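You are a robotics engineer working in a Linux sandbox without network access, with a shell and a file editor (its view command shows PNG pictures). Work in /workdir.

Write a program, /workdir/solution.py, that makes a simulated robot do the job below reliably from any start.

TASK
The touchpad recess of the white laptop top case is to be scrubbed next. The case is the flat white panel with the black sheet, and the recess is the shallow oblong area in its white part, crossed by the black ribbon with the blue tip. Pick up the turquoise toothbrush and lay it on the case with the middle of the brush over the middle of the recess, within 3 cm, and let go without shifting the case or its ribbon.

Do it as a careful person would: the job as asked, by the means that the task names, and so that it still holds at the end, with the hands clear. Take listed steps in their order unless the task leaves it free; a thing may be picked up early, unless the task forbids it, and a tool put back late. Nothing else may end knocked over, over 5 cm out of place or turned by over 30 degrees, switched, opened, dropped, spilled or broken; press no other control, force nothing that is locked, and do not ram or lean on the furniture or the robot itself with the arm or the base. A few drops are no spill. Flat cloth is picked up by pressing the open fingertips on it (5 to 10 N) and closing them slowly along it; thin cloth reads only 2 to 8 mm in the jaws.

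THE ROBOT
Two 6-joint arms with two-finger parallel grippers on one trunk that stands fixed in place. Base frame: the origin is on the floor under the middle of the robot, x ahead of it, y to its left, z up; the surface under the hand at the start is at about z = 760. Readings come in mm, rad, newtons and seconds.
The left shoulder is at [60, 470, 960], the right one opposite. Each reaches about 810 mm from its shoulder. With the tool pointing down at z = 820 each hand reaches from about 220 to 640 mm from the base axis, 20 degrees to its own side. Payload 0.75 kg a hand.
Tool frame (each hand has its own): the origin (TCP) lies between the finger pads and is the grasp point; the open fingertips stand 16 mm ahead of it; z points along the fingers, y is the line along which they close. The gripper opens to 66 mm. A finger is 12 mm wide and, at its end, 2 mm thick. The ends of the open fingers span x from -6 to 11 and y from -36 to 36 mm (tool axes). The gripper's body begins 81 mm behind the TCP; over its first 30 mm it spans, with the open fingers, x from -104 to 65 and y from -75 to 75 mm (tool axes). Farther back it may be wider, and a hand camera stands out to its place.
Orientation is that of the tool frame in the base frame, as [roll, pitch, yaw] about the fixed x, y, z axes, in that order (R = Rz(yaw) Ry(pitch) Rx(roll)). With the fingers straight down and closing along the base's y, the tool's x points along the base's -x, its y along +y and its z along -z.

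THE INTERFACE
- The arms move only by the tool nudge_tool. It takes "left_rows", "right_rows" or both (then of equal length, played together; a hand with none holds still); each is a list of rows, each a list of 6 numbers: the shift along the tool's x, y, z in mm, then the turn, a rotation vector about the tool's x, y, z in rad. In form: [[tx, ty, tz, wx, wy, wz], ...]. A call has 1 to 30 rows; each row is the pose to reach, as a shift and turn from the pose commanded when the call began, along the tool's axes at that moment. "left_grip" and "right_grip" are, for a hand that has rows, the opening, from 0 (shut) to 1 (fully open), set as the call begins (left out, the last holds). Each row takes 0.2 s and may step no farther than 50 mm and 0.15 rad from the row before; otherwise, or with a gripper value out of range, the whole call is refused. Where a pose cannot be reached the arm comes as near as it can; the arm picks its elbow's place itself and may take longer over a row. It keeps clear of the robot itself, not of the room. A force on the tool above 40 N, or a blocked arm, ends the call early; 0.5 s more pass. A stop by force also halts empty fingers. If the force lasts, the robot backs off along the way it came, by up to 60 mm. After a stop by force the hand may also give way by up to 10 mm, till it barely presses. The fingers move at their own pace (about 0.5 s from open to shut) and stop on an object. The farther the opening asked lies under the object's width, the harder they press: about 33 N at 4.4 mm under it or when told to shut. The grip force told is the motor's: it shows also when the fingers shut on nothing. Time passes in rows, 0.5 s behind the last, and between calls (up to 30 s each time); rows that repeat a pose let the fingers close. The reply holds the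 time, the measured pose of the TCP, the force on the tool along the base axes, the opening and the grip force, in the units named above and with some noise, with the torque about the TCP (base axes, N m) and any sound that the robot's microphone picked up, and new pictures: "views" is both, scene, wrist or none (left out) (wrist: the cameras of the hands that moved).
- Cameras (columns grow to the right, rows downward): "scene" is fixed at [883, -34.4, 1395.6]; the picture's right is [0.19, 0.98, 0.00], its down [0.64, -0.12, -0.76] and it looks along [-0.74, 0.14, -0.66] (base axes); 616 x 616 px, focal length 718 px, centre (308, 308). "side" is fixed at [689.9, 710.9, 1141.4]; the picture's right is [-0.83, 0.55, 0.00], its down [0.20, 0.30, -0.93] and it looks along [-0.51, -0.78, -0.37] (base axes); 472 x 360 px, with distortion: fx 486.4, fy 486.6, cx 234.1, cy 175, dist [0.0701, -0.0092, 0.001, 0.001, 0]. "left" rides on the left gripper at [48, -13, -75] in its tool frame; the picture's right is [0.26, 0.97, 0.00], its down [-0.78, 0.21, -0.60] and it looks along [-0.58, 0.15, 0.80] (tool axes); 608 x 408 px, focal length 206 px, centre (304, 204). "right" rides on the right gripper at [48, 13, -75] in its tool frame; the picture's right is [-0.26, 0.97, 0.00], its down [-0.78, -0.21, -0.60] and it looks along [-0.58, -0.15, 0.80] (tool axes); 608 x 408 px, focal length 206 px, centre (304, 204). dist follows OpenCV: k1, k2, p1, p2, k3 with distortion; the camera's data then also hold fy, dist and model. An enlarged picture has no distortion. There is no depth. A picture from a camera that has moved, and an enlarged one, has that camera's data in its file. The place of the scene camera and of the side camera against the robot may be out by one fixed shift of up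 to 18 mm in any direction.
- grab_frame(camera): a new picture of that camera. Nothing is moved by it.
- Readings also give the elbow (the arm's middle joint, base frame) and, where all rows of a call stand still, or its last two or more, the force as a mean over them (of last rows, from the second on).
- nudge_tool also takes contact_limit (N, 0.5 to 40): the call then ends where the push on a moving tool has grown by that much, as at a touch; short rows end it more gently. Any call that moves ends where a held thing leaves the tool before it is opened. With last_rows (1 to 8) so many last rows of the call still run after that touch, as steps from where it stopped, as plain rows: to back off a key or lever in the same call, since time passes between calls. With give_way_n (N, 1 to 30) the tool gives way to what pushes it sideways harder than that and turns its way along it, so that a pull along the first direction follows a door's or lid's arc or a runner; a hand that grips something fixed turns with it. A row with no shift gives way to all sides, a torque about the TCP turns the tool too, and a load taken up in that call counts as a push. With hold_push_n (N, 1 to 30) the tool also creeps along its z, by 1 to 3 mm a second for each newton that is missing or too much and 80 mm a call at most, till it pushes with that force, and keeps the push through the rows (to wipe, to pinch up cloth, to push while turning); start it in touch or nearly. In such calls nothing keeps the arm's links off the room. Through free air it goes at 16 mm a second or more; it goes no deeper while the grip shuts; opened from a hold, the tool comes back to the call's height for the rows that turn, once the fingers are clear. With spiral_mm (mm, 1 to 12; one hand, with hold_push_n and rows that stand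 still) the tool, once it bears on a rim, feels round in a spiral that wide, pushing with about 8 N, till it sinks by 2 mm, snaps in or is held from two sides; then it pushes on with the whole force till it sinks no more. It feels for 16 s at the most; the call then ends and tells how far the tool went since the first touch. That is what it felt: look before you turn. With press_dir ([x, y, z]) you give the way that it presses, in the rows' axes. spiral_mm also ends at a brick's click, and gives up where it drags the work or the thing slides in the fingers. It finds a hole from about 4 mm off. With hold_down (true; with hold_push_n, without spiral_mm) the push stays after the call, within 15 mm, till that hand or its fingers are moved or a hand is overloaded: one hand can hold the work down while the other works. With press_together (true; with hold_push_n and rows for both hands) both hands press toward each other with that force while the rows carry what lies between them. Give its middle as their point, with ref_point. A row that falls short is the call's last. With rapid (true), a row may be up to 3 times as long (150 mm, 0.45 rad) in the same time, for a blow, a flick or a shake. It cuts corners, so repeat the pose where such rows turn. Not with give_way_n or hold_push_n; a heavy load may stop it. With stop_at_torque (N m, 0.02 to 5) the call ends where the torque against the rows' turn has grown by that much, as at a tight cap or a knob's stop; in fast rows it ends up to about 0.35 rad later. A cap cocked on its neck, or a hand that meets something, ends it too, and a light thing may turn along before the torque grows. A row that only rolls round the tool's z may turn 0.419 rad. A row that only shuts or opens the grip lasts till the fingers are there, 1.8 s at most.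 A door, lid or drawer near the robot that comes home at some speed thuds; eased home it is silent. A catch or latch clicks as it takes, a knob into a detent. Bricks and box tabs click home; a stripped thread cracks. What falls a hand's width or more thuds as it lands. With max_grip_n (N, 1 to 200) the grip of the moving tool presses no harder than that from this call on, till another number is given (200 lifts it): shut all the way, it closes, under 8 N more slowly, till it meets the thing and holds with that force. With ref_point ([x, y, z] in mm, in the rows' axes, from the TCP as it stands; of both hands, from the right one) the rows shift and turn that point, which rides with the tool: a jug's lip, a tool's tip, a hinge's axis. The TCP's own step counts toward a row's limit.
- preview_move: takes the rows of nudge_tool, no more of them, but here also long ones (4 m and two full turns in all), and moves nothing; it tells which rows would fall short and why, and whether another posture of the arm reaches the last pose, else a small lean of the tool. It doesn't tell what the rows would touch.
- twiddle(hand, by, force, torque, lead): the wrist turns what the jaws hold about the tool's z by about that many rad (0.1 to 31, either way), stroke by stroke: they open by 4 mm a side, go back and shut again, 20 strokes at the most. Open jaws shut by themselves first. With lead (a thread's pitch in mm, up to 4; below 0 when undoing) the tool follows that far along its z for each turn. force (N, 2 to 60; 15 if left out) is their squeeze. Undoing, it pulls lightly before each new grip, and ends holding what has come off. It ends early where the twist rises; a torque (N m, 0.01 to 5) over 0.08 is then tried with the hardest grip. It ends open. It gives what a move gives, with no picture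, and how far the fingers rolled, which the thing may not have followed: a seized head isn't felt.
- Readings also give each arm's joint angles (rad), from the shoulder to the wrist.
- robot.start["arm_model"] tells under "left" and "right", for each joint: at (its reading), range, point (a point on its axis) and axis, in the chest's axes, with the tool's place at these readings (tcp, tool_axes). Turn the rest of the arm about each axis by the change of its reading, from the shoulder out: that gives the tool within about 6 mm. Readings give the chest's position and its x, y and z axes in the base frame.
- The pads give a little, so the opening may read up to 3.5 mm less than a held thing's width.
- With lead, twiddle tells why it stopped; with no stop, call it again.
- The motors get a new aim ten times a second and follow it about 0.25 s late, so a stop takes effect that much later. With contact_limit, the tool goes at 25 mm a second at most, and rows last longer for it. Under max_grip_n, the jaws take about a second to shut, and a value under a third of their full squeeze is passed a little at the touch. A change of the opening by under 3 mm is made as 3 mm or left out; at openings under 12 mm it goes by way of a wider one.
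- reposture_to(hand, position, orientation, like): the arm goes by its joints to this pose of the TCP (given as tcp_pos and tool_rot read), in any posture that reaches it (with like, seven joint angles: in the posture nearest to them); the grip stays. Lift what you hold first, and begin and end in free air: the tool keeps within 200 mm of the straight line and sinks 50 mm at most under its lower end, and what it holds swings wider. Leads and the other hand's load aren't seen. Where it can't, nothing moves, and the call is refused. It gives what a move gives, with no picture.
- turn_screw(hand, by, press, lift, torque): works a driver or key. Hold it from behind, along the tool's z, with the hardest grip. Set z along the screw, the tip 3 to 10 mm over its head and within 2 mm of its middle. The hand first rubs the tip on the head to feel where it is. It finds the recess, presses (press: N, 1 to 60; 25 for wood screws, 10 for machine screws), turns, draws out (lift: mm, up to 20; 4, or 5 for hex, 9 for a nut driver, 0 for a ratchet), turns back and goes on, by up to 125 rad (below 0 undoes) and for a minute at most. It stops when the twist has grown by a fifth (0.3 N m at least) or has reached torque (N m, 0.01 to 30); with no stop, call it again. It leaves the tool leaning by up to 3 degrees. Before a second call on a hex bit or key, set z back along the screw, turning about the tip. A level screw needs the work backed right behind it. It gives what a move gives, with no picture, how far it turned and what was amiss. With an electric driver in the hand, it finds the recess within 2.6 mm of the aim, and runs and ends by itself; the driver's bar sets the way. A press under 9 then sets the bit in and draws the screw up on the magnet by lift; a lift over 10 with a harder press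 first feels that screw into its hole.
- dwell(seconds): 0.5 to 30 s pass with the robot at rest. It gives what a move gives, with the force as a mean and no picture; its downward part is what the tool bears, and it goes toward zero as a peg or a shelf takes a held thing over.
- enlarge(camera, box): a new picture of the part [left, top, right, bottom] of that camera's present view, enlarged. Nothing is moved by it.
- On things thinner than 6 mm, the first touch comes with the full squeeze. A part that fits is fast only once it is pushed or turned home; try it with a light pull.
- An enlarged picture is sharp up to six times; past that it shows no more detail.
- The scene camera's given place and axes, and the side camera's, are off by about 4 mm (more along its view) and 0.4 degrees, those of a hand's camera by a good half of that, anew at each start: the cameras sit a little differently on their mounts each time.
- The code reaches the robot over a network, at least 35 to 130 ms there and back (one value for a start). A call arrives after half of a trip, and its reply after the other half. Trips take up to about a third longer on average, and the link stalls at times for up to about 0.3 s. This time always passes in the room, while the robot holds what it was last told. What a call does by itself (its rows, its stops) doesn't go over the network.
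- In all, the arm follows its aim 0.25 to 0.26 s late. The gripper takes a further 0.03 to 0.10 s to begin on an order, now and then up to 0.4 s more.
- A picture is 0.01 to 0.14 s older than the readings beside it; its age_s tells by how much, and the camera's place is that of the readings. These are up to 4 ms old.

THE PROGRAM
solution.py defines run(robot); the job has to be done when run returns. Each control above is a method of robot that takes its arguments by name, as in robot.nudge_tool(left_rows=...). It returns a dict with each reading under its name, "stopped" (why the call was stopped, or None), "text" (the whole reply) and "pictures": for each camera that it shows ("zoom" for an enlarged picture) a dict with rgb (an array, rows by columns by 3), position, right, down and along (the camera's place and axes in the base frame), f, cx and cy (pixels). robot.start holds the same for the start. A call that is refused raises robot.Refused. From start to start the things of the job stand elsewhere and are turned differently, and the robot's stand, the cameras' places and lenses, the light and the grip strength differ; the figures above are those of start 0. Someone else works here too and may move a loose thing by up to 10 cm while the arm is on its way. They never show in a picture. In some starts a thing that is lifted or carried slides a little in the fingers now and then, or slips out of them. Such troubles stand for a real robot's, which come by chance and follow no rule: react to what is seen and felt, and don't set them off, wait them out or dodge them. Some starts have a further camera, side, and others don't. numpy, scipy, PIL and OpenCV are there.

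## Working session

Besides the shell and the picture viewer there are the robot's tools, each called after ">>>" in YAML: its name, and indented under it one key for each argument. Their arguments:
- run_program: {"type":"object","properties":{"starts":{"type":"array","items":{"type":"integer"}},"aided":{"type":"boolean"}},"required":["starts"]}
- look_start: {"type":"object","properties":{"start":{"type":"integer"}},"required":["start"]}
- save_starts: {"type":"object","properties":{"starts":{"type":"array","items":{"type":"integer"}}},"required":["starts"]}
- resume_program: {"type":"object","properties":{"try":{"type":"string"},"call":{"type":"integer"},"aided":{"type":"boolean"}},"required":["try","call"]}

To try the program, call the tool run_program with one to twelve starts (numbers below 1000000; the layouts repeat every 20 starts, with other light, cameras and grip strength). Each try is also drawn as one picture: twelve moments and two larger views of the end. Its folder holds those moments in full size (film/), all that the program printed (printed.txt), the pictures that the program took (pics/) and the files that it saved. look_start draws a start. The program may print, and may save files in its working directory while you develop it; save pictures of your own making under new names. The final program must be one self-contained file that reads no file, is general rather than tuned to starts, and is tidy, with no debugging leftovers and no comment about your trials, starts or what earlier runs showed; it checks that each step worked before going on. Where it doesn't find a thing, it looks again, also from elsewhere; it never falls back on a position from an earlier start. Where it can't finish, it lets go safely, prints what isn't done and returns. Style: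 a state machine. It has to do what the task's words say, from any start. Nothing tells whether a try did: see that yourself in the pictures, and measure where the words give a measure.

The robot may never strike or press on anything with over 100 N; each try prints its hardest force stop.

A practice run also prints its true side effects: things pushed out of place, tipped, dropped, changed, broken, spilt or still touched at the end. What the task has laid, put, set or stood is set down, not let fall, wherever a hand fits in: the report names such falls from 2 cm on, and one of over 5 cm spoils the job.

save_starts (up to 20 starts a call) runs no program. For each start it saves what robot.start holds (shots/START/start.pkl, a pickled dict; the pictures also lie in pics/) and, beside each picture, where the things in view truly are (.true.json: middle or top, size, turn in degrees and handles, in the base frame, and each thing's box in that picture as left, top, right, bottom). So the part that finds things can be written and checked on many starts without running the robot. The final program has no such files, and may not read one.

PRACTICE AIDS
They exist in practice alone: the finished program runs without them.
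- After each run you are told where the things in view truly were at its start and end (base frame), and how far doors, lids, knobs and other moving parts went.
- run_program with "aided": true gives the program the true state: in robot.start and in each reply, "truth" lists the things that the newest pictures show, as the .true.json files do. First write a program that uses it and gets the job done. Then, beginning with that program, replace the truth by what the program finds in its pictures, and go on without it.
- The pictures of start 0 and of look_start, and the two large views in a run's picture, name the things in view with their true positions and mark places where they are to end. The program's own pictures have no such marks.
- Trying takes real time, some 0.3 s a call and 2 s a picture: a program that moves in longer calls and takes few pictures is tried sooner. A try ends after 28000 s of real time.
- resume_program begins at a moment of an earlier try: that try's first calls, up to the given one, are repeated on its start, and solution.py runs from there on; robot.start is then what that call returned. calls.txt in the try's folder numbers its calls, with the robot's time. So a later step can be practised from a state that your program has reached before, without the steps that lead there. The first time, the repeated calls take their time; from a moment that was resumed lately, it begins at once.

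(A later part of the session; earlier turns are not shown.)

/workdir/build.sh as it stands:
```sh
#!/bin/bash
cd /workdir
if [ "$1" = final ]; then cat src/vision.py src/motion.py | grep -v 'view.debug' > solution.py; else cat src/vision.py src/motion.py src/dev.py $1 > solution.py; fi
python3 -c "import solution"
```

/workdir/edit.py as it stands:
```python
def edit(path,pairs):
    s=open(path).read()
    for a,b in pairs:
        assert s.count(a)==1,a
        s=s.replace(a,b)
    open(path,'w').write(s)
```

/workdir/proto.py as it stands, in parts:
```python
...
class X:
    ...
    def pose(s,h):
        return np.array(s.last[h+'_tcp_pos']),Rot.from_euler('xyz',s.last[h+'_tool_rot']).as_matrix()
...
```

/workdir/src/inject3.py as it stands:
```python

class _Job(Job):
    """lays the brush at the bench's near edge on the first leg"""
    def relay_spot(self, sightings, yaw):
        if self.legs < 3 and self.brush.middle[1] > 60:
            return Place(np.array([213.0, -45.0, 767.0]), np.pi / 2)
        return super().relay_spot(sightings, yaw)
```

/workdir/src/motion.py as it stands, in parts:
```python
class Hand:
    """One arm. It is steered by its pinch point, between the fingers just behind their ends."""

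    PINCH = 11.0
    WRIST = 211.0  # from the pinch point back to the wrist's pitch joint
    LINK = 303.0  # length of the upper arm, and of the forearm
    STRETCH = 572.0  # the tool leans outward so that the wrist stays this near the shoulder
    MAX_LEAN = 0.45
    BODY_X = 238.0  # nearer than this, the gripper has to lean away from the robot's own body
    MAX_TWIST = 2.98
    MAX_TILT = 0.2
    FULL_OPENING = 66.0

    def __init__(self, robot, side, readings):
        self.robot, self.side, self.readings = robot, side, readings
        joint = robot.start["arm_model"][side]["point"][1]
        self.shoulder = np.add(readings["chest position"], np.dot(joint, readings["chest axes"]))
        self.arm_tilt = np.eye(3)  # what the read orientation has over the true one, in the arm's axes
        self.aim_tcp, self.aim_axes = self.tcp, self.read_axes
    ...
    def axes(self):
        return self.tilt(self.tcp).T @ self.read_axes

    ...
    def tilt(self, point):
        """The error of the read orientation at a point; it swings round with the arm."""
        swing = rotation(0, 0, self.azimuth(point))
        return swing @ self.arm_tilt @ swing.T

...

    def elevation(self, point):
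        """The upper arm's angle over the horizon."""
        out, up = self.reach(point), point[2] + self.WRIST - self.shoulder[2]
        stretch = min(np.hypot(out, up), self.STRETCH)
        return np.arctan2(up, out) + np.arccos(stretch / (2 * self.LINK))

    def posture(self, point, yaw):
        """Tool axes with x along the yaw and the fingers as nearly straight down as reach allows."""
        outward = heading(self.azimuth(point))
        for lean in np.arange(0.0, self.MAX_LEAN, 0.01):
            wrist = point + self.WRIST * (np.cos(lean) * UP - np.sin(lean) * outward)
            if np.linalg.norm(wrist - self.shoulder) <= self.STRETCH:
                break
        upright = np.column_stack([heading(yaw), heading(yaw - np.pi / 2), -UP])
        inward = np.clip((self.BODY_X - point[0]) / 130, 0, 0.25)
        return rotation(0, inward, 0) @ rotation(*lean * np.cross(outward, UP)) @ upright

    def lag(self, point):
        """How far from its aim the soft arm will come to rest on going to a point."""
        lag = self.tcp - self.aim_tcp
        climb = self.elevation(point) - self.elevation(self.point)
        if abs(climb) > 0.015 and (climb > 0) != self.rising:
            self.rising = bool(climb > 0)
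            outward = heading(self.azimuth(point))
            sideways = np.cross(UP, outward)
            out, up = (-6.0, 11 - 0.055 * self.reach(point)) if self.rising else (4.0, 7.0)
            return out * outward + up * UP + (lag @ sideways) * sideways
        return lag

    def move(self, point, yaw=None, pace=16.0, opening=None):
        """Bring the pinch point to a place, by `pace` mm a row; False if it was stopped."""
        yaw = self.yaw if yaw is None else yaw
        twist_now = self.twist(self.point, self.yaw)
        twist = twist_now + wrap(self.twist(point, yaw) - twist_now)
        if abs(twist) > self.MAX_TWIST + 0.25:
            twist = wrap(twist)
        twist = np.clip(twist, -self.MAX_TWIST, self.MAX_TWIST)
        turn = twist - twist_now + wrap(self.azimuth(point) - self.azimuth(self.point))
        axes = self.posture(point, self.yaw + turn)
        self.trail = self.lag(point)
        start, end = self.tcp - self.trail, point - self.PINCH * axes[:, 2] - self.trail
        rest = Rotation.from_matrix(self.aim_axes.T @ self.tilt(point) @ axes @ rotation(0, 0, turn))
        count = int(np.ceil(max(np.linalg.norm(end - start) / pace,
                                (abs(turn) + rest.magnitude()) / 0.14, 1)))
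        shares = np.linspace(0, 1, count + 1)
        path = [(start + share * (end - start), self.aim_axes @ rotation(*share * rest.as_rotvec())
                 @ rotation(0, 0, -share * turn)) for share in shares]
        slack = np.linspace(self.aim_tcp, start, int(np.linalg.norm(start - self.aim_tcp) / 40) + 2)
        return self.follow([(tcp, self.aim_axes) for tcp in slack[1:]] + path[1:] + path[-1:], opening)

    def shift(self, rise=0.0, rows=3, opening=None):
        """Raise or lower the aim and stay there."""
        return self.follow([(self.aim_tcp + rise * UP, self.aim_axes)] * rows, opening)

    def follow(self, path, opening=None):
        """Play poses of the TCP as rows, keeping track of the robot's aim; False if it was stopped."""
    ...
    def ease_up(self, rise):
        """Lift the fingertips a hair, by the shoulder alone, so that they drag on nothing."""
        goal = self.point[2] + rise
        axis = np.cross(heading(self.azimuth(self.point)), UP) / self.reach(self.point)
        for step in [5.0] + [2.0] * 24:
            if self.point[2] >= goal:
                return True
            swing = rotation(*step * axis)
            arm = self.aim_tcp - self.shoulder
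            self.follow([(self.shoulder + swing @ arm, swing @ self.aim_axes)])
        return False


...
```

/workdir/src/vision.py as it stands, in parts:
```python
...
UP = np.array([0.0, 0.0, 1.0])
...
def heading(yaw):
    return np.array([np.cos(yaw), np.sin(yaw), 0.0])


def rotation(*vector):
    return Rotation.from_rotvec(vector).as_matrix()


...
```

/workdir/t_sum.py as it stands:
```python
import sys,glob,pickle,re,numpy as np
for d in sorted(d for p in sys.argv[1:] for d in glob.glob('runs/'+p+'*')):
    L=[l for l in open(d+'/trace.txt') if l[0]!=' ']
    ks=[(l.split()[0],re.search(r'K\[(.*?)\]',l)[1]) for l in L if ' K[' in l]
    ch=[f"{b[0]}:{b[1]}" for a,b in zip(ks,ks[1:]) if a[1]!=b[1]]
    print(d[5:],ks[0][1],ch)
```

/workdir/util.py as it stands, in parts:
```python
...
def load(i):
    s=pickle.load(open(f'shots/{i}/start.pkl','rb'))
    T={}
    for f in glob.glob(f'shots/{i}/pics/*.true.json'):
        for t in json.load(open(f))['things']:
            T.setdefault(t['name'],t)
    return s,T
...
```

```bash
cd /workdir && python3 - <<'EOF'
import pickle,numpy as np
for d,t in (('025_start247',100.6),('024_start244',102.1),('019_start208',137.1),('014_start47',100.1),('013_start3',102.8),('011_start3',102.0)):
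    log=pickle.load(open(f'runs/{d}/log.pkl','rb'))
    print(d)
    for i,(st,r) in enumerate(log):
        if t-6<r['time_s']<t+0.5 and st in('CARRY','GRIP'):
            print(' ',i,st,r['time_s'],r['right_tcp_pos'],r['right_joint angles'],r['right_tool_rot'])
EOF
grep -B3 -A1 't102.1' runs/024_start244/trace.txt | cut -c1-200;  grep -B3 -A1 't137.1' runs/019_start208/trace.txt| cut -c1-200; grep -B3 -A1 't100.1' runs/014_start47/trace.txt| cut -c1-200; grep -B3 -A1 't102.8' runs/013_start3/trace.txt| cut -c1-200
```

```text
025_start247
  28 CARRY 95.4 [219.5, -26.5, 816.0] [1.187, 0.693, 0.0, 1.365, 0.098, 1.246, 2.742] [-2.998, 0.117, 1.557]
  29 CARRY 97.1 [219.1, -26.7, 826.0] [1.187, 0.675, 0.0, 1.36, 0.096, 1.267, 2.744] [-2.999, 0.117, 1.555]
  30 CARRY 100.6 [307.5, -71.3, 805.8] [1.019, 0.672, 0.0, 1.436, -0.01, 1.143, 1.267] [-3.035, -0.025, 2.896]
024_start244
  30 CARRY 98.1 [208.9, 1.2, 824.6] [1.168, 0.707, 0.0, 1.318, 0.257, 1.218, 2.719] [-2.885, 0.008, 1.489]
  31 CARRY 102.1 [337.8, -68.4, 804.5] [0.96, 0.658, 0.0, 1.463, 0.017, 1.011, 1.18] [3.126, -0.009, 2.911]
019_start208
  39 GRIP 132.8 [411.1, -33.5, 784.7] [0.873, 0.92, 0.0, 1.028, 0.063, 1.162, 1.948] [3.135, -0.065, 2.042]
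  40 CARRY 134.8 [412.4, -31.5, 823.9] [0.873, 0.916, 0.0, 0.897, 0.061, 1.344, 1.953] [-3.105, -0.047, 2.048]
014_start47
  30 GRIP 94.7 [291.3, -18.2, 776.1] [1.121, 0.794, 0.0, 1.311, -0.066, 1.072, 2.779] [3.099, 0.054, 1.513]
  31 CARRY 96.9 [291.0, -19.0, 819.9] [1.121, 0.754, 0.0, 1.227, -0.063, 1.248, 2.772] [3.119, 0.103, 1.511]
  32 CARRY 100.1 [354.6, -60.3, 807.1] [0.97, 0.752, 0.0, 1.274, -0.063, 1.185, 1.251] [-3.058, 0.031, 2.887]
013_start3
  30 GRIP 97.1 [331.1, -5.8, 780.0] [1.014, 0.859, 0.0, 1.168, 0.084, 1.107, 2.592] [-3.082, -0.045, 1.526]
  31 CARRY 99.4 [331.4, -5.2, 826.5] [1.016, 0.819, 0.0, 1.079, 0.079, 1.274, 2.602] [-3.063, -0.011, 1.529]
011_start3
  29 GRIP 97.0 [332.9, -5.1, 779.0] [1.014, 0.876, 0.0, 1.134, 0.079, 1.14, 2.59] [-3.075, -0.028, 1.531]
  30 CARRY 99.3 [333.4, -3.9, 825.2] [1.014, 0.85, 0.0, 1.023, 0.075, 1.325, 2.601] [-3.051, 0.012, 1.534]
  GRIP     r t95.7 at [209.1   2.5 783.1] r496 lag -5.4 -9.1 F [5.7, 10.7, 0.2] o 14.6 
  GRIP     r t98.1 at [208.9   1.2 824.6] r494 lag -7.2 -16.7 F [-1.1, -2.7, -8.0] o 14.6 
GRIP>CARRY r t98 pt[206   1 814] tilt[ 1 -3] s33 dr0/3 sk-2 gh7.4 o14.6 |true [207, -46, 812] -95 15 K[446, -99] R[330, -104, 766]
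  CARRY    r t102.1 at [337.8 -68.4 804.5] r488 lag -6.7 -13.9 F [7.1, 12.2, -5.6] o 14.6 
  CARRY    r t104.0 at [336.5 -70.9 824.8] r486 lag -8.3 -16.5 F [-0.8, -1.5, -9.8] o 14.6 
  GRIP     r t132.8 at [411.1 -33.5 784.7] r560 lag 0.2 -3.1 F [3.2, 3.7, 0.2] o 7.3 
  GRIP     r t134.8 at [412.4 -31.5 823.9] r563 lag -3.8 -18.6 F [-2.9, -3.4, -7.3] o 6.9 
GRIP>CARRY r t135 pt[412 -32 813] tilt[ 3 -1] s54 dr0/-3 sk2 gh1.7 o6.9 |true [434, -85, 816] -64 88 K[504, -47] R[389, -60, 769]
  CARRY    r t137.1 at [440.4 -26.8 806.2] r584 lag -2.8 -9.4 F [5.8, 6.6, -2.7] o 6.9 
  CARRY    r t138.5 at [440.8 -26.3 808.7] r585 lag -2.2 -6.9 F [-8.4, -9.1, -2.3] o 22.1 
  GRIP     r t94.7 at [291.3 -18.2 776.1] r507 lag -3.9 -13.7 F [3.2, 8.7, -2.1] o 14.5 
  GRIP     r t96.9 at [291.  -19.  819.9] r507 lag -7.0 -18.1 F [-1.7, -3.5, -8.9] o 14.5 
GRIP>CARRY r t97 pt[291 -19 809] tilt[-3  3] s36 dr0/-0 sk-0 gh0.1 o14.5 |true [279, -45, 813] -95 3 K[446, -99] R[330, -104, 766]
  CARRY    r t100.1 at [354.6 -60.3 807.1] r504 lag -3.7 -7.0 F [-7.7, -9.0, -3.6] o 14.5 
  CARRY    r t101.7 at [355.3 -60.5 819.6] r505 lag -5.6 -18.2 F [-2.3, -1.9, -9.3] o 14.5 
  GRIP     r t97.1 at [331.1  -5.8 780. ] r537 lag -3.6 -13.0 F [8.3, 14.4, -0.5] o 14.3 
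  GRIP     r t99.4 at [331.4  -5.2 826.5] r538 lag -5.4 -17.1 F [-1.5, -4.0, -8.6] o 14.3 
GRIP>CARRY r t99 pt[331  -5 816] tilt[4 0] s36 dr0/3 sk-1 gh4.0 o14.3 |true [329, -33, 816] -93 2 K[496, -99] R[380, -104, 766]
  CARRY    r t102.8 at [395.1 -55.  808.7] r533 lag -3.9 -9.3 F [-6.2, -5.6, -4.1] o 13.7 
  CARRY    r t104.2 at [396.  -55.3 825.8] r534 lag -5.6 -17.5 F [-3.6, -4.1, -8.8] o 13.4 
```

```bash
cd /workdir && cp src/motion.py src/motion_before_swing.py && python3 - <<'EOF'
from edit import edit
s=open('src/motion.py').read()
a=s.index("    def elevation(self, point):"); b=s.index("    def posture(self, point, yaw):")
s=s[:a]+'''    def elevation(self, tcp, axes):
        """The upper arm's angle over the horizon at a pose of the tool."""
        wrist = tcp + (self.PINCH - self.WRIST) * axes[:, 2]
        stretch = min(np.linalg.norm(wrist - self.shoulder) / (2 * self.LINK), 1.0)
        return np.arctan2(wrist[2] - self.shoulder[2], self.reach(wrist)) + np.arccos(stretch)

    def swing(self, point, rise):
        """The turn of the shoulder that raises a point by so much."""
        return rotation(*rise * np.cross(heading(self.azimuth(point)), UP) / self.reach(point))

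    def swung_aim(self, rise):
        swing = self.swing(self.aim_tcp, rise)
        return self.shoulder + swing @ (self.aim_tcp - self.shoulder), swing @ self.aim_axes

    def arc(self, start, end, pace, least):
        """Points on a way round the shoulder, along which that joint need not reverse."""
        first = np.array([self.reach(start), self.azimuth(start), start[2]])
        change = np.array([self.reach(end), self.azimuth(end), end[2]]) - first
        length = np.linalg.norm(change * (1, max(self.reach(start), self.reach(end)), 1))
        count = int(np.ceil(max(length / pace, least, 1)))
        return [np.r_[self.shoulder[:2], z] + reach * heading(azimuth)
                for reach, azimuth, z in np.linspace(first, first + change, count + 1)[1:]]

'''+s[b:]
a=s.index("    def lag(self, point):"); b=s.index("    def move(self, point")
s=s[:a]+'''    def aim_for(self, point, axes, lag):
        """The aim at which the soft arm, trailing by a lag, comes to rest in a pose."""
        return (point - self.PINCH * axes[:, 2] - lag,
                self.swing(point, self.SINKING_LAG - lag[2]) @ self.tilt(point) @ axes)

    def foresee_lag(self, point, axes):
        """How far from its aim the arm will rest in a pose; this changes as the shoulder reverses."""
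        lag = self.tcp - self.aim_tcp
        climb = (self.elevation(*self.aim_for(point, axes, lag))
                 - self.elevation(self.aim_tcp, self.aim_axes))
        if abs(climb) < 0.015 or (climb > 0) == self.rising:
            return lag
        self.rising = bool(climb > 0)
        outward = heading(self.azimuth(point))
        sideways = np.cross(UP, outward)
        out, up = (-6.0, 11 - 0.055 * self.reach(point)) if self.rising else (4.0, self.SINKING_LAG)
        return out * outward + up * UP + (lag @ sideways) * sideways

'''+s[b:]
a=s.index("        self.trail = self.lag(point)"); b=s.index("    def shift(self")
s=s[:a]+'''        self.trail = self.foresee_lag(point, axes)
        slack = (self.tcp - self.aim_tcp - self.trail)[2]
        path = [self.swung_aim(rise) for rise in np.linspace(0, slack, int(abs(slack) / 30) + 2)[1:]]
        (start, start_axes), (end, end_axes) = path[-1], self.aim_for(point, axes, self.trail)
        rest = Rotation.from_matrix(start_axes.T @ end_axes @ rotation(0, 0, turn))
        way = self.arc(start, end, pace, least=(abs(turn) + rest.magnitude()) / 0.14)
        for share, tcp in zip(np.linspace(0, 1, len(way) + 1)[1:], way):
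            path.append((tcp, start_axes @ rotation(*share * rest.as_rotvec())
                         @ rotation(0, 0, -share * turn)))
        return self.follow(path + path[-1:], opening)

'''+s[b:]
open('src/motion.py','w').write(s)
edit('src/motion.py',[("""        axis = np.cross(heading(self.azimuth(self.point)), UP) / self.reach(self.point)
        for step""","        for step"),
("""            swing = rotation(*step * axis)
            arm = self.aim_tcp - self.shoulder
            self.follow([(self.shoulder + swing @ arm, swing @ self.aim_axes)])
""","""            self.follow([self.swung_aim(step)])
"""),
("""    MAX_TWIST = 2.98
""","""    SINKING_LAG = 7.0  # how far over its aim the tool rests after the shoulder has sunk
    MAX_TWIST = 2.98
""")])
EOF
cat > src/inject4.py <<'EOF'

_follow = Hand.follow
def _chunked(self, path, opening=None):
    """samples the path of carries"""
    if getattr(self.robot, 'state', '') != 'CARRY':
        return _follow(self, path, opening)
    for i in range(0, len(path), 2):
        if not _follow(self, path[i:i + 2], opening):
            return False
    return True
Hand.follow = _chunked
EOF
./build.sh src/inject4.py; awk 'length>104' src/motion.py; sed -n '/def move/,/def shift/p' src/motion.py
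```

```text
    def move(self, point, yaw=None, pace=16.0, opening=None):
        """Bring the pinch point to a place, by `pace` mm a row; False if it was stopped."""
        yaw = self.yaw if yaw is None else yaw
        twist_now = self.twist(self.point, self.yaw)
        twist = twist_now + wrap(self.twist(point, yaw) - twist_now)
        if abs(twist) > self.MAX_TWIST + 0.25:
            twist = wrap(twist)
        twist = np.clip(twist, -self.MAX_TWIST, self.MAX_TWIST)
        turn = twist - twist_now + wrap(self.azimuth(point) - self.azimuth(self.point))
        axes = self.posture(point, self.yaw + turn)
        self.trail = self.foresee_lag(point, axes)
        slack = (self.tcp - self.aim_tcp - self.trail)[2]
        path = [self.swung_aim(rise) for rise in np.linspace(0, slack, int(abs(slack) / 30) + 2)[1:]]
        (start, start_axes), (end, end_axes) = path[-1], self.aim_for(point, axes, self.trail)
        rest = Rotation.from_matrix(start_axes.T @ end_axes @ rotation(0, 0, turn))
        way = self.arc(start, end, pace, least=(abs(turn) + rest.magnitude()) / 0.14)
        for share, tcp in zip(np.linspace(0, 1, len(way) + 1)[1:], way):
            path.append((tcp, start_axes @ rotation(*share * rest.as_rotvec())
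                         @ rotation(0, 0, -share * turn)))
        return self.follow(path + path[-1:], opening)

    def shift(self, rise=0.0, rows=3, opening=None):
```

>>> run_program:
  starts: [3,47,20]
  aided: true

```text
start 3: the program ran to its end; ended at 155 s after 149 calls; force stops 0; side effects: none; picture: runs/026_start3/film.png
truly, at the start (base frame, mm): old toothbrush middle [378.0, 271.0, 768.0], turned -90.0 degrees; touchpad recess top [448.0, -121.0, 767.0], turned -90.0 degrees; keyboard ribbon middle [431.0, -116.0, 769.0], its own corners [[380.0, -104.0, 766.0], [380.0, -128.0, 766.0], [483.0, -128.0, 768.0], [483.0, -104.0, 768.0]], 100% lying open; laptop top case middle [496.0, -99.0, 767.0], turned -90.0 degrees; touchpad bracket middle [648.0, 102.0, 762.0], turned -94.0 degrees; screw tray middle [713.0, 310.0, 776.0], turned -109.0 degrees
truly, at the end (base frame, mm): old toothbrush middle [452.0, -123.0, 774.0], turned -90.0 degrees; touchpad recess top [448.0, -121.0, 767.0], turned -90.0 degrees; keyboard ribbon middle [432.0, -116.0, 768.0], its own corners [[380.0, -104.0, 768.0], [380.0, -128.0, 768.0], [483.0, -128.0, 768.0], [483.0, -104.0, 768.0]], 100% lying open; laptop top case middle [496.0, -99.0, 767.0], turned -90.0 degrees; laptop fan middle [599.0, -348.0, 772.0], turned to -0.0 degrees (shut 0.0, open 360.0); opened laptop middle [617.0, -443.0, 769.0], turned -100.0 degrees; hard drive middle [654.0, -382.0, 778.0], turned -78.0 degrees
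truly, parts that move: laptop fan turns from 0 (shut) to 360 (open) degrees: -0 at the start, -0 to -0 on the way, -0 at the end; third tower drawer slides from 0 (shut) to 95 (open) mm: 0 at the start, 0 to 0 on the way, 0 at the end; fourth tower drawer slides from 0 (shut) to 95 (open) mm: 0 at the start, 0 to 0 on the way, 0 at the end; bottom tower drawer slides from 0 (shut) to 95 (open) mm: 0 at the start, 0 to 0 on the way, 0 at the end; second tower drawer slides from 0 (shut) to 95 (open) mm: 56 at the start, 56 to 56 on the way, 56 at the end
Trying again: the toothbrush is not where it was.
The brush's middle lies 10 mm from the middle of the recess.
The brush's middle lies 3 mm from the middle of the recess.
Done: the toothbrush lies over the touchpad recess, and the hands are clear.

start 47: the program ran to its end; ended at 155 s after 158 calls; force stops 0; side effects: none; picture: runs/026_start47/film.png
truly, at the start (base frame, mm): old toothbrush middle [356.0, 262.0, 768.0], turned -90.0 degrees; touchpad recess top [398.0, -121.0, 767.0], turned -90.0 degrees; keyboard ribbon middle [381.0, -116.0, 769.0], its own corners [[330.0, -104.0, 766.0], [330.0, -128.0, 766.0], [433.0, -128.0, 768.0], [433.0, -104.0, 768.0]], 100% lying open; laptop top case middle [446.0, -99.0, 767.0], turned -90.0 degrees; touchpad bracket middle [598.0, 102.0, 762.0], turned -94.0 degrees; laptop fan middle [549.0, -348.0, 772.0], turned to -0.0 degrees (shut 0.0, open 360.0); screw tray middle [663.0, 310.0, 776.0], turned -109.0 degrees; red precision screwdriver middle [691.0, -171.0, 769.0], turned 86.0 degrees; hard drive middle [604.0, -382.0, 778.0], turned -78.0 degrees
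truly, at the end (base frame, mm): old toothbrush middle [403.0, -121.0, 774.0], turned -90.0 degrees; touchpad recess top [398.0, -121.0, 767.0], turned -90.0 degrees; keyboard ribbon middle [382.0, -116.0, 768.0], its own corners [[330.0, -104.0, 768.0], [330.0, -128.0, 768.0], [433.0, -128.0, 768.0], [433.0, -104.0, 768.0]], 100% lying open; laptop top case middle [446.0, -99.0, 767.0], turned -90.0 degrees; laptop fan middle [549.0, -348.0, 772.0], turned to -0.0 degrees (shut 0.0, open 360.0); opened laptop middle [567.0, -443.0, 769.0], turned -100.0 degrees; hard drive middle [604.0, -382.0, 778.0], turned -78.0 degrees; touchpad bracket middle [598.0, 102.0, 762.0], turned -94.0 degrees; screw tray middle [663.0, 310.0, 776.0], turned -109.0 degrees
truly, parts that move: laptop fan turns from 0 (shut) to 360 (open) degrees: -0 at the start, -0 to -0 on the way, -0 at the end; third tower drawer slides from 0 (shut) to 95 (open) mm: 0 at the start, 0 to 0 on the way, 0 at the end
The brush's middle lies 5 mm from the middle of the recess.
The brush's middle lies 5 mm from the middle of the recess.
Done: the toothbrush lies over the touchpad recess, and the hands are clear.

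start 20: the program ran to its end; ended at 161 s after 169 calls; force stops 0; side effects: none; picture: runs/026_start20/film.png
truly, at the start (base frame, mm): old toothbrush middle [381.0, 280.0, 768.0], turned -90.0 degrees; touchpad recess top [398.0, -121.0, 767.0], turned -90.0 degrees; keyboard ribbon middle [381.0, -116.0, 769.0], its own corners [[330.0, -104.0, 766.0], [330.0, -128.0, 766.0], [433.0, -128.0, 768.0], [433.0, -104.0, 768.0]], 100% lying open; laptop top case middle [446.0, -99.0, 767.0], turned -90.0 degrees; screw tray middle [663.0, 310.0, 776.0], turned -109.0 degrees; touchpad bracket middle [598.0, 102.0, 762.0], turned -94.0 degrees; memory module middle [790.0, 270.0, 868.0], turned -93.0 degrees
truly, at the end (base frame, mm): old toothbrush middle [397.0, -120.0, 773.0], turned -85.0 degrees; touchpad recess top [398.0, -121.0, 767.0], turned -90.0 degrees; keyboard ribbon middle [381.0, -116.0, 769.0], its own corners [[330.0, -104.0, 766.0], [330.0, -128.0, 766.0], [433.0, -128.0, 768.0], [433.0, -104.0, 768.0]], 100% lying open; laptop fan middle [549.0, -348.0, 772.0], turned to -0.0 degrees (shut 0.0, open 360.0); laptop top case middle [446.0, -98.0, 767.0], turned -90.0 degrees; opened laptop middle [567.0, -443.0, 769.0], turned -100.0 degrees; hard drive middle [604.0, -382.0, 778.0], turned -78.0 degrees; touchpad bracket middle [598.0, 102.0, 762.0], turned -94.0 degrees; screw tray middle [663.0, 310.0, 776.0], turned -109.0 degrees
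truly, parts that move: laptop lid turns from 0 (shut) to 130 (open) degrees: 108.5 at the start, 108.5 to 108.5 on the way, 108.5 at the end; third tower drawer slides from 0 (shut) to 95 (open) mm: 0 at the start, 0 to 0 on the way, 0 at the end; fourth tower drawer slides from 0 (shut) to 95 (open) mm: 0 at the start, 0 to 0 on the way, 0 at the end; bottom tower drawer slides from 0 (shut) to 95 (open) mm: 0 at the start, 0 to 0 on the way, 0 at the end; top tower drawer slides from 0 (shut) to 95 (open) mm: 0 at the start, 0 to 0 on the way, 0 at the end; second tower drawer slides from 0 (shut) to 95 (open) mm: 56 at the start, 56 to 56 on the way, 56 at the end; laptop fan turns from 0 (shut) to 360 (open) degrees: -0 at the start, -0 to -0 on the way, -0 at the end
The right hand was stopped: stopped in row 7 (right hand): the held thing left the tool; the commanded pose is now the measured one
Trying again: the toothbrush slipped out of the fingers.
The brush's middle lies 1 mm from the middle of the recess.
The brush's middle lies 0 mm from the middle of the recess.
Done: the toothbrush lies over the touchpad recess, and the hands are clear.
```

```bash
cd /workdir && cat > t_path.py <<'EOF'
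import sys,glob,re,numpy as np
for f in sorted(glob.glob(f'runs/{sys.argv[1]}*/trace.txt')):
    print(f); cur=[]
    for l in open(f):
        m=re.match(r'  (\w+) +([lr]) t([\d.]+) at \[(.*?)\] r(\d+) lag ([-\d.]+) ([-\d.]+) F .* o ([\d.]+) (.*)',l)
        if m and m[1]=='CARRY': cur.append('%.0f/%s'%(float(m[4].split()[2]),m[5]))
        elif not m and l.startswith('GRIP'): print('  ',l[:95].strip())
        elif not m and cur: print('    ',' '.join(cur)); cur=[]
EOF
python3 t_path.py 026; grep -E '^  (ALIGN|APPROACH|LOWER|WITHDRAW)|^[A-Z]' runs/026_start47/trace.txt | cut -c1-130 | grep -v 'LOWER .* o 14' | head -50
```

```text
runs/026_start20/trace.txt
   GRIP>CARRY l t30 pt[382 315 811] tilt[-3 -1] s35 dr0/3 sk0 gh5.0 o14.5 |true [383, 280, 808] -9
     817/359 817/367 817/376 817/385 819/394 820/403 820/408 820/417 819/436 820/455 820/474 819/493 820/510 820/521
   GRIP>CARRY r t96 pt[271  -2 816] tilt[ 7 -3] s33 dr0/-0 sk2 gh9.5 o0.0 |true [259, -31, 767] -9
   GRIP>CARRY r t118 pt[254   3 816] tilt[ 6 -1] s32 dr0/23 sk-5 gh9.3 o7.0 |true [253, -29, 808]
     828/512 832/512 831/510 831/510 832/509 832/509 832/508 831/508 832/507 831/508 831/508 830/508 830/508
runs/026_start3/trace.txt
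   GRIP>CARRY l t40 pt[450 299 807] tilt[0 0] s36 dr0/-0 sk1 gh1.3 o14.5 |true [454, 267, 808] -83
     814/427 814/433 815/438 815/444 815/449 815/454 816/454 816/461 816/476 817/490 817/505 817/520 818/535 818/542
   GRIP>CARRY r t112 pt[331  -1 811] tilt[4 1] s36 dr0/3 sk-2 gh3.6 o14.3 |true [328, -29, 810] -9
     823/542 826/544 826/544 827/544 827/545 828/545 826/545 826/545 825/545 824/547 824/547 824/547
runs/026_start47/trace.txt
   GRIP>CARRY l t30 pt[355 298 811] tilt[-4  1] s34 dr0/3 sk1 gh3.6 o14.5 |true [356, 262, 810] -8
     817/345 817/358 817/370 818/383 817/394 817/407 817/408 817/417 818/437 819/457 821/479 820/499 822/519 821/520
   GRIP>CARRY r t107 pt[286 -21 806] tilt[-3  3] s35 dr0/3 sk-0 gh0.1 o14.2 |true [275, -45, 803]
     823/503 824/503 823/504 822/505 821/504 821/504 821/505 821/505 822/506 822/509 822/513 823/516 824/518 824/521
SURVEY>APPROACH l t0 pt[ 366  205 1040] tilt[-4  0] B[365 267]90 m0.97 C[ 408 -117  767]0 m0.97 P[278 -36]90 |true [356, 262, 768]
  APPROACH r t7.1 at [ 286.3 -293.8  993.3] r287 lag 2.8 -2.0 F [11.9, 10.1, 0.9] o 66.0 
  APPROACH l t10.5 at [367.4 300.4 872.5] r351 lag 3.5 7.1 F [2.3, -1.7, 6.6] o 66.0 
APPROACH>ALIGN l t10 pt[368 300 862] tilt[-4  1] C[ 423 -115  772]4 m0.73 |true [356, 262, 768] -90 0
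  ALIGN    l t12.5 at [357.9 301.1 820.9] r342 lag 5.0 6.9 F [3.1, -1.6, 6.9] o 66.0 
  ALIGN    l t13.6 at [357.2 301.4 819.1] r342 lag 4.3 5.1 F [4.6, -1.3, 4.8] o 31.9 
  ALIGN    l t14.9 at [357.1 300.5 801.5] r342 lag 5.5 5.6 F [3.1, -1.8, 5.3] o 31.9 
  ALIGN    l t16.4 at [355.3 300.9 784.6] r340 lag 5.4 6.2 F [4.2, -1.0, 6.3] o 31.9 
ALIGN>GRIP l t16 pt[355 301 774] tilt[-4  1] B[358 265]94 m0.98 |true [356, 262, 768] -90 0
GRIP>CARRY l t30 pt[355 298 811] tilt[-4  1] s34 dr0/3 sk1 gh3.6 o14.5 |true [356, 262, 810] -89 0 K[446, -99] R[330, -104, 766]
CARRY>AIM l t44 pt[279  -1 810] tilt[-4  1] s34 dr0/3 sk1 gh3.6 o14.5 |true [277, -40, 810] -93 2
AIM>LOWER l t44 pt[279  -1 810] tilt[-3  1] C[ 402 -110  772]3 m0.90 P[278 -36]90 |true [277, -40, 810] -93 2 K[446, -99] R[330, -
LOWER>RELEASE l t60 pt[279  -5 766] tilt[-3  1] s34 dr0/3 sk1 gh3.6 o14.5 |true [276, -44, 768] -94 1 K[446, -99] R[330, -104, 766
RELEASE>WITHDRAW l t68 pt[278  -5 768] tilt[-3  1] |true [275, -44, 768] -94 0 K[446, -99] R[330, -104, 766]
  WITHDRAW l t69.7 at [278.2  -5.4 809.4] r523 lag -5.7 -19.4 F [-2.7, 3.2, -8.1] o 27.4 
  WITHDRAW l t71.4 at [278.3  -7.4 865.1] r525 lag -3.5 -20.3 F [-1.2, 2.2, -9.6] o 65.5 
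WITHDRAW>SURVEY l t71 pt[278  -8 854] tilt[-3  1] |true [275, -44, 768] -94 0
SURVEY>APPROACH r t71 pt[ 284 -296  984] tilt[-2  3] B[285 -39]87 m1.00 C[ 408 -117  767]0 m0.97 P[ 408 -117]90 |true [275, -44, 7
  APPROACH l t75.4 at [ 282.   293.2 1010. ] r284 lag 3.4 -1.3 F [10.9, -9.6, 1.8] o 65.5 
  APPROACH r t80.0 at [303.8 -62.4 885.7] r475 lag 0.2 4.2 F [-10.1, -18.5, -2.6] o 66.0 
  APPROACH r t81.5 at [288.2  -8.2 863. ] r515 lag 0.3 4.0 F [-9.4, -22.4, -1.7] o 66.0 
APPROACH>ALIGN r t82 pt[288  -8 852] tilt[-3  3] C[ 408 -130  766]1 m0.96 |true [275, -44, 768] -94 0
  ALIGN    r t83.4 at [288.6 -14.8 826.5] r509 lag 4.9 9.5 F [3.2, 4.9, 5.7] o 66.0 
  ALIGN    r t84.4 at [288.4 -15.7 824.5] r508 lag 4.0 7.5 F [3.0, 5.9, 5.5] o 31.9 
  ALIGN    r t85.8 at [286.9 -18.3 802.2] r505 lag 4.7 8.7 F [2.5, 5.3, 5.5] o 31.9 
  ALIGN    r t87.2 at [286.5 -19.1 783.1] r504 lag 4.9 7.8 F [1.3, 1.3, 5.0] o 31.9 
ALIGN>GRIP r t87 pt[287 -19 772] tilt[-3  3] B[285 -55]88 m0.99 |true [275, -44, 768] -94 0
GRIP>CARRY r t107 pt[286 -21 806] tilt[-3  3] s35 dr0/3 sk-0 gh0.1 o14.2 |true [275, -45, 803] -93 8 K[446, -99] R[330, -104, 766]
CARRY>AIM r t122 pt[407 -82 813] tilt[-3  3] s32 dr9/3 sk-1 gh0.1 o14.1 |true [401, -104, 808] -91 9
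AIM>LOWER r t122 pt[408 -82 813] tilt[-3  5] C[ 408 -130  766]1 m0.95 P[ 408 -129]91 |true [401, -104, 808] -91 9 K[446, -99] R[33
LOWER>RELEASE r t134 pt[407 -98 773] tilt[-3  5] s33 dr9/3 sk-0 gh0.1 o14.1 |true [401, -120, 774] -90 1 K[446, -98] R[330, -104, 
RELEASE>WITHDRAW r t144 pt[408 -98 776] tilt[-3  5] |true [403, -121, 774] -90 5 K[446, -99] R[330, -104, 768]
  WITHDRAW r t145.4 at [407.6 -98.7 807.9] r508 lag -6.2 -20.1 F [-1.3, -2.0, -9.9] o 27.1 
  WITHDRAW r t147.2 at [409.3 -96.9 866.7] r511 lag -4.0 -19.4 F [1.2, 1.7, -8.6] o 66.0 
WITHDRAW>SURVEY r t147 pt[409 -97 856] tilt[-3  5] |true [403, -121, 774] -90 5
SURVEY>CLEAR r t147 pt[409 -97 856] tilt[-4  5] B[ 413 -118]91 m0.98 C[ 408 -117  768]0 m0.92 P[ 407 -130]92 |true [403, -121, 774
CLEAR>SURVEY r t154 pt[ 286 -295  997] tilt[-4  5] |true [403, -121, 774] -90 5
SURVEY>FINISH r t154 pt[ 286 -295  997] tilt[-4  5] B[ 412 -117]91 m0.98 C[ 408 -117  768]0 m0.97 P[ 407 -130]92 |true [403, -121,
FINISH>END r t154 pt[ 286 -295  997] tilt[-4  5] |true [403, -121, 774] -90 5
```

```bash
cd /workdir && ./build.sh src/inject3.py
```

```text
(no output)
```

>>> run_program:
  starts: [247,244]
  aided: true

```text
start 247: the program ran to its end; ended at 144 s after 133 calls; force stops 0; side effects: none; picture: runs/027_start247/film.png
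truly, at the start (base frame, mm): old toothbrush middle [356.0, 262.0, 768.0], turned -90.0 degrees; touchpad recess top [398.0, -121.0, 767.0], turned -90.0 degrees; keyboard ribbon middle [381.0, -116.0, 769.0], its own corners [[330.0, -104.0, 766.0], [330.0, -128.0, 766.0], [433.0, -128.0, 768.0], [433.0, -104.0, 768.0]], 100% lying open; laptop top case middle [446.0, -99.0, 767.0], turned -90.0 degrees; touchpad bracket middle [598.0, 102.0, 762.0], turned -94.0 degrees; screw tray middle [663.0, 310.0, 776.0], turned -109.0 degrees; coin cell middle [691.0, 373.0, 766.0], turned -90.0 degrees; memory module middle [790.0, 270.0, 868.0], turned -93.0 degrees; top tower drawer middle [815.0, 265.0, 967.0], slid to 0.0 (shut 0.0, open 95.0); fourth tower drawer middle [815.0, 263.0, 920.0], slid to 0.0 (shut 0.0, open 95.0); memory module middle [815.0, 270.0, 915.0], turned -85.0 degrees; antistatic wrap middle [822.0, 231.0, 993.0], its own corners [[770.0, 320.0, 1005.0], [733.0, 187.0, 961.0], [872.0, 169.0, 933.0], [908.0, 293.0, 995.0]], 70% lying open; drawer tower middle [815.0, 262.0, 881.0], turned -90.0 degrees; third tower drawer middle [815.0, 263.0, 873.0], slid to 0.0 (shut 0.0, open 95.0); pink pry tool middle [769.0, 245.0, 774.0], turned -90.0 degrees; desoldering pump middle [814.0, 189.0, 840.0], turned -167.0 degrees
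truly, at the end (base frame, mm): old toothbrush middle [402.0, -119.0, 774.0], turned -89.0 degrees; touchpad recess top [398.0, -121.0, 767.0], turned -90.0 degrees; keyboard ribbon middle [382.0, -116.0, 768.0], its own corners [[330.0, -104.0, 768.0], [330.0, -128.0, 768.0], [433.0, -128.0, 768.0], [433.0, -104.0, 768.0]], 100% lying open; laptop top case middle [446.0, -99.0, 767.0], turned -90.0 degrees; laptop fan middle [549.0, -348.0, 772.0], turned to -0.0 degrees (shut 0.0, open 360.0); opened laptop middle [567.0, -443.0, 769.0], turned -100.0 degrees; hard drive middle [604.0, -382.0, 778.0], turned -78.0 degrees; touchpad bracket middle [598.0, 102.0, 762.0], turned -94.0 degrees
truly, parts that move: top tower drawer slides from 0 (shut) to 95 (open) mm: 0 at the start, 0 to 0 on the way, 0 at the end; fourth tower drawer slides from 0 (shut) to 95 (open) mm: 0 at the start, 0 to 0 on the way, 0 at the end; third tower drawer slides from 0 (shut) to 95 (open) mm: 0 at the start, 0 to 0 on the way, 0 at the end; laptop fan turns from 0 (shut) to 360 (open) degrees: -0 at the start, -0 to -0 on the way, -0 at the end; bottom tower drawer slides from 0 (shut) to 95 (open) mm: 0 at the start, 0 to 0 on the way, 0 at the end
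Trying again: the toothbrush is not where it was.
The brush's middle lies 4 mm from the middle of the recess.
The brush's middle lies 4 mm from the middle of the recess.
Done: the toothbrush lies over the touchpad recess, and the hands are clear.

start 244: the program ran to its end; ended at 137 s after 118 calls; force stops 0; side effects: none; picture: runs/027_start244/film.png
truly, at the start (base frame, mm): old toothbrush middle [387.0, 277.0, 768.0], turned -90.0 degrees; touchpad recess top [398.0, -121.0, 767.0], turned -90.0 degrees; keyboard ribbon middle [381.0, -116.0, 769.0], its own corners [[330.0, -104.0, 766.0], [330.0, -128.0, 766.0], [433.0, -128.0, 768.0], [433.0, -104.0, 768.0]], 100% lying open; laptop top case middle [446.0, -99.0, 767.0], turned -90.0 degrees; screw tray middle [663.0, 310.0, 776.0], turned -109.0 degrees; coin cell middle [691.0, 373.0, 766.0], turned -90.0 degrees; touchpad bracket middle [598.0, 102.0, 762.0], turned -94.0 degrees; yellow warning plate middle [700.0, 293.0, 765.0], turned -132.0 degrees; microfibre cloth middle [568.0, 618.0, 763.0], its own corners [[479.0, 700.0, 763.0], [486.0, 534.0, 763.0], [652.0, 538.0, 763.0], [646.0, 704.0, 763.0]], 100% lying open; memory module middle [790.0, 270.0, 868.0], turned -93.0 degrees; top tower drawer middle [815.0, 265.0, 967.0], slid to 0.0 (shut 0.0, open 95.0); memory module middle [815.0, 270.0, 915.0], turned -85.0 degrees; fourth tower drawer middle [815.0, 263.0, 920.0], slid to 0.0 (shut 0.0, open 95.0); 9 V battery middle [730.0, 500.0, 784.0], turned -82.0 degrees; drawer tower middle [815.0, 262.0, 881.0], turned -90.0 degrees; antistatic wrap middle [822.0, 232.0, 993.0], its own corners [[770.0, 321.0, 1005.0], [733.0, 187.0, 961.0], [872.0, 169.0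, 933.0], [908.0, 294.0, 995.0]], 70% lying open
truly, at the end (base frame, mm): old toothbrush middle [406.0, -118.0, 774.0], turned -89.0 degrees; touchpad recess top [398.0, -121.0, 767.0], turned -90.0 degrees; keyboard ribbon middle [382.0, -116.0, 768.0], its own corners [[330.0, -104.0, 768.0], [330.0, -128.0, 768.0], [433.0, -128.0, 768.0], [433.0, -104.0, 768.0]], 100% lying open; laptop top case middle [446.0, -98.0, 767.0], turned -90.0 degrees; laptop fan middle [549.0, -348.0, 772.0], turned to -0.0 degrees (shut 0.0, open 360.0); opened laptop middle [567.0, -443.0, 769.0], turned -100.0 degrees; hard drive middle [604.0, -382.0, 778.0], turned -78.0 degrees; touchpad bracket middle [598.0, 102.0, 762.0], turned -94.0 degrees; screw tray middle [663.0, 310.0, 776.0], turned -109.0 degrees
truly, parts that move: top tower drawer slides from 0 (shut) to 95 (open) mm: 0 at the start, 0 to 0 on the way, 0 at the end; fourth tower drawer slides from 0 (shut) to 95 (open) mm: 0 at the start, 0 to 0 on the way, 0 at the end; third tower drawer slides from 0 (shut) to 95 (open) mm: 0 at the start, 0 to 0 on the way, 0 at the end; bottom tower drawer slides from 0 (shut) to 95 (open) mm: 0 at the start, 0 to 0 on the way, 0 at the end; second tower drawer slides from 0 (shut) to 95 (open) mm: 56 at the start, 56 to 56 on the way, 56 at the end; laptop fan turns from 0 (shut) to 360 (open) degrees: -0 at the start, -0 to -0 on the way, -0 at the end; laptop lid turns from 0 (shut) to 130 (open) degrees: 108.5 at the start, 108.5 to 108.5 on the way, 108.5 at the end
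The brush's middle lies 9 mm from the middle of the recess.
The brush's middle lies 8 mm from the middle of the recess.
Done: the toothbrush lies over the touchpad recess, and the hands are clear.
```

```bash
cd /workdir && python3 t_sum.py 027; python3 t_path.py 027; ./build.sh src/inject.py; cat src/inject.py
```

```text
027_start244 446, -99 ['LOWER>RELEASE:446, -98']
027_start247 446, -99 []
runs/027_start244/trace.txt
   GRIP>CARRY l t32 pt[384 314 811] tilt[0 0] s35 dr0/3 sk2 gh5.4 o14.3 |true [387, 278, 809] -89
     818/392 821/507
   GRIP>CARRY r t95 pt[208   8 811] tilt[ 1 -3] s38 dr0/3 sk-2 gh7.8 o15.1 |true [207, -45, 808] -
     830/507 824/513
runs/027_start247/trace.txt
   GRIP>CARRY l t38 pt[432 348 814] tilt[-2  0] s34 dr0/3 sk-1 gh6.0 o14.0 |true [433, 316, 811] -
     829/389 826/423 821/506
   GRIP>CARRY r t106 pt[216 -25 806] tilt[-3  3] s34 dr0/3 sk-1 gh3.1 o14.3 |true [205, -47, 807]
     824/488 818/493

class _Job(Job):
    """drops the brush twice on the final leg"""
    dropped = 0
    def carry(self):
        if self.final_leg and self.dropped < 2 and self.sight_held_brush() and abs(self.droop) < 0.2:
            self.dropped += 1
            hand = self.hand
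            rng = np.random.default_rng(int(abs(self.robot.start['left_tcp_pos'][0]) * 10) + int(self.robot.start['pictures']['scene']['rgb'].sum()) + self.dropped)
            share = rng.uniform(0.3, 1.9) if self.dropped == 1 else rng.uniform(0.3, 1.0)
            for part in (min(share, 1), share - 1):
                if part > 0:
                    point, yaw = self.next_stop()
                    point = hand.point + part * (point - hand.point); point[2] = self.carry_level()
                    hand.move(point, hand.yaw + part * wrap(yaw - hand.yaw))
            if self.holding():
                hand.shift(opening=22.0); hand.shift(opening=0.0)
                print('INJECT', round(share, 2))
        return super().carry()
```

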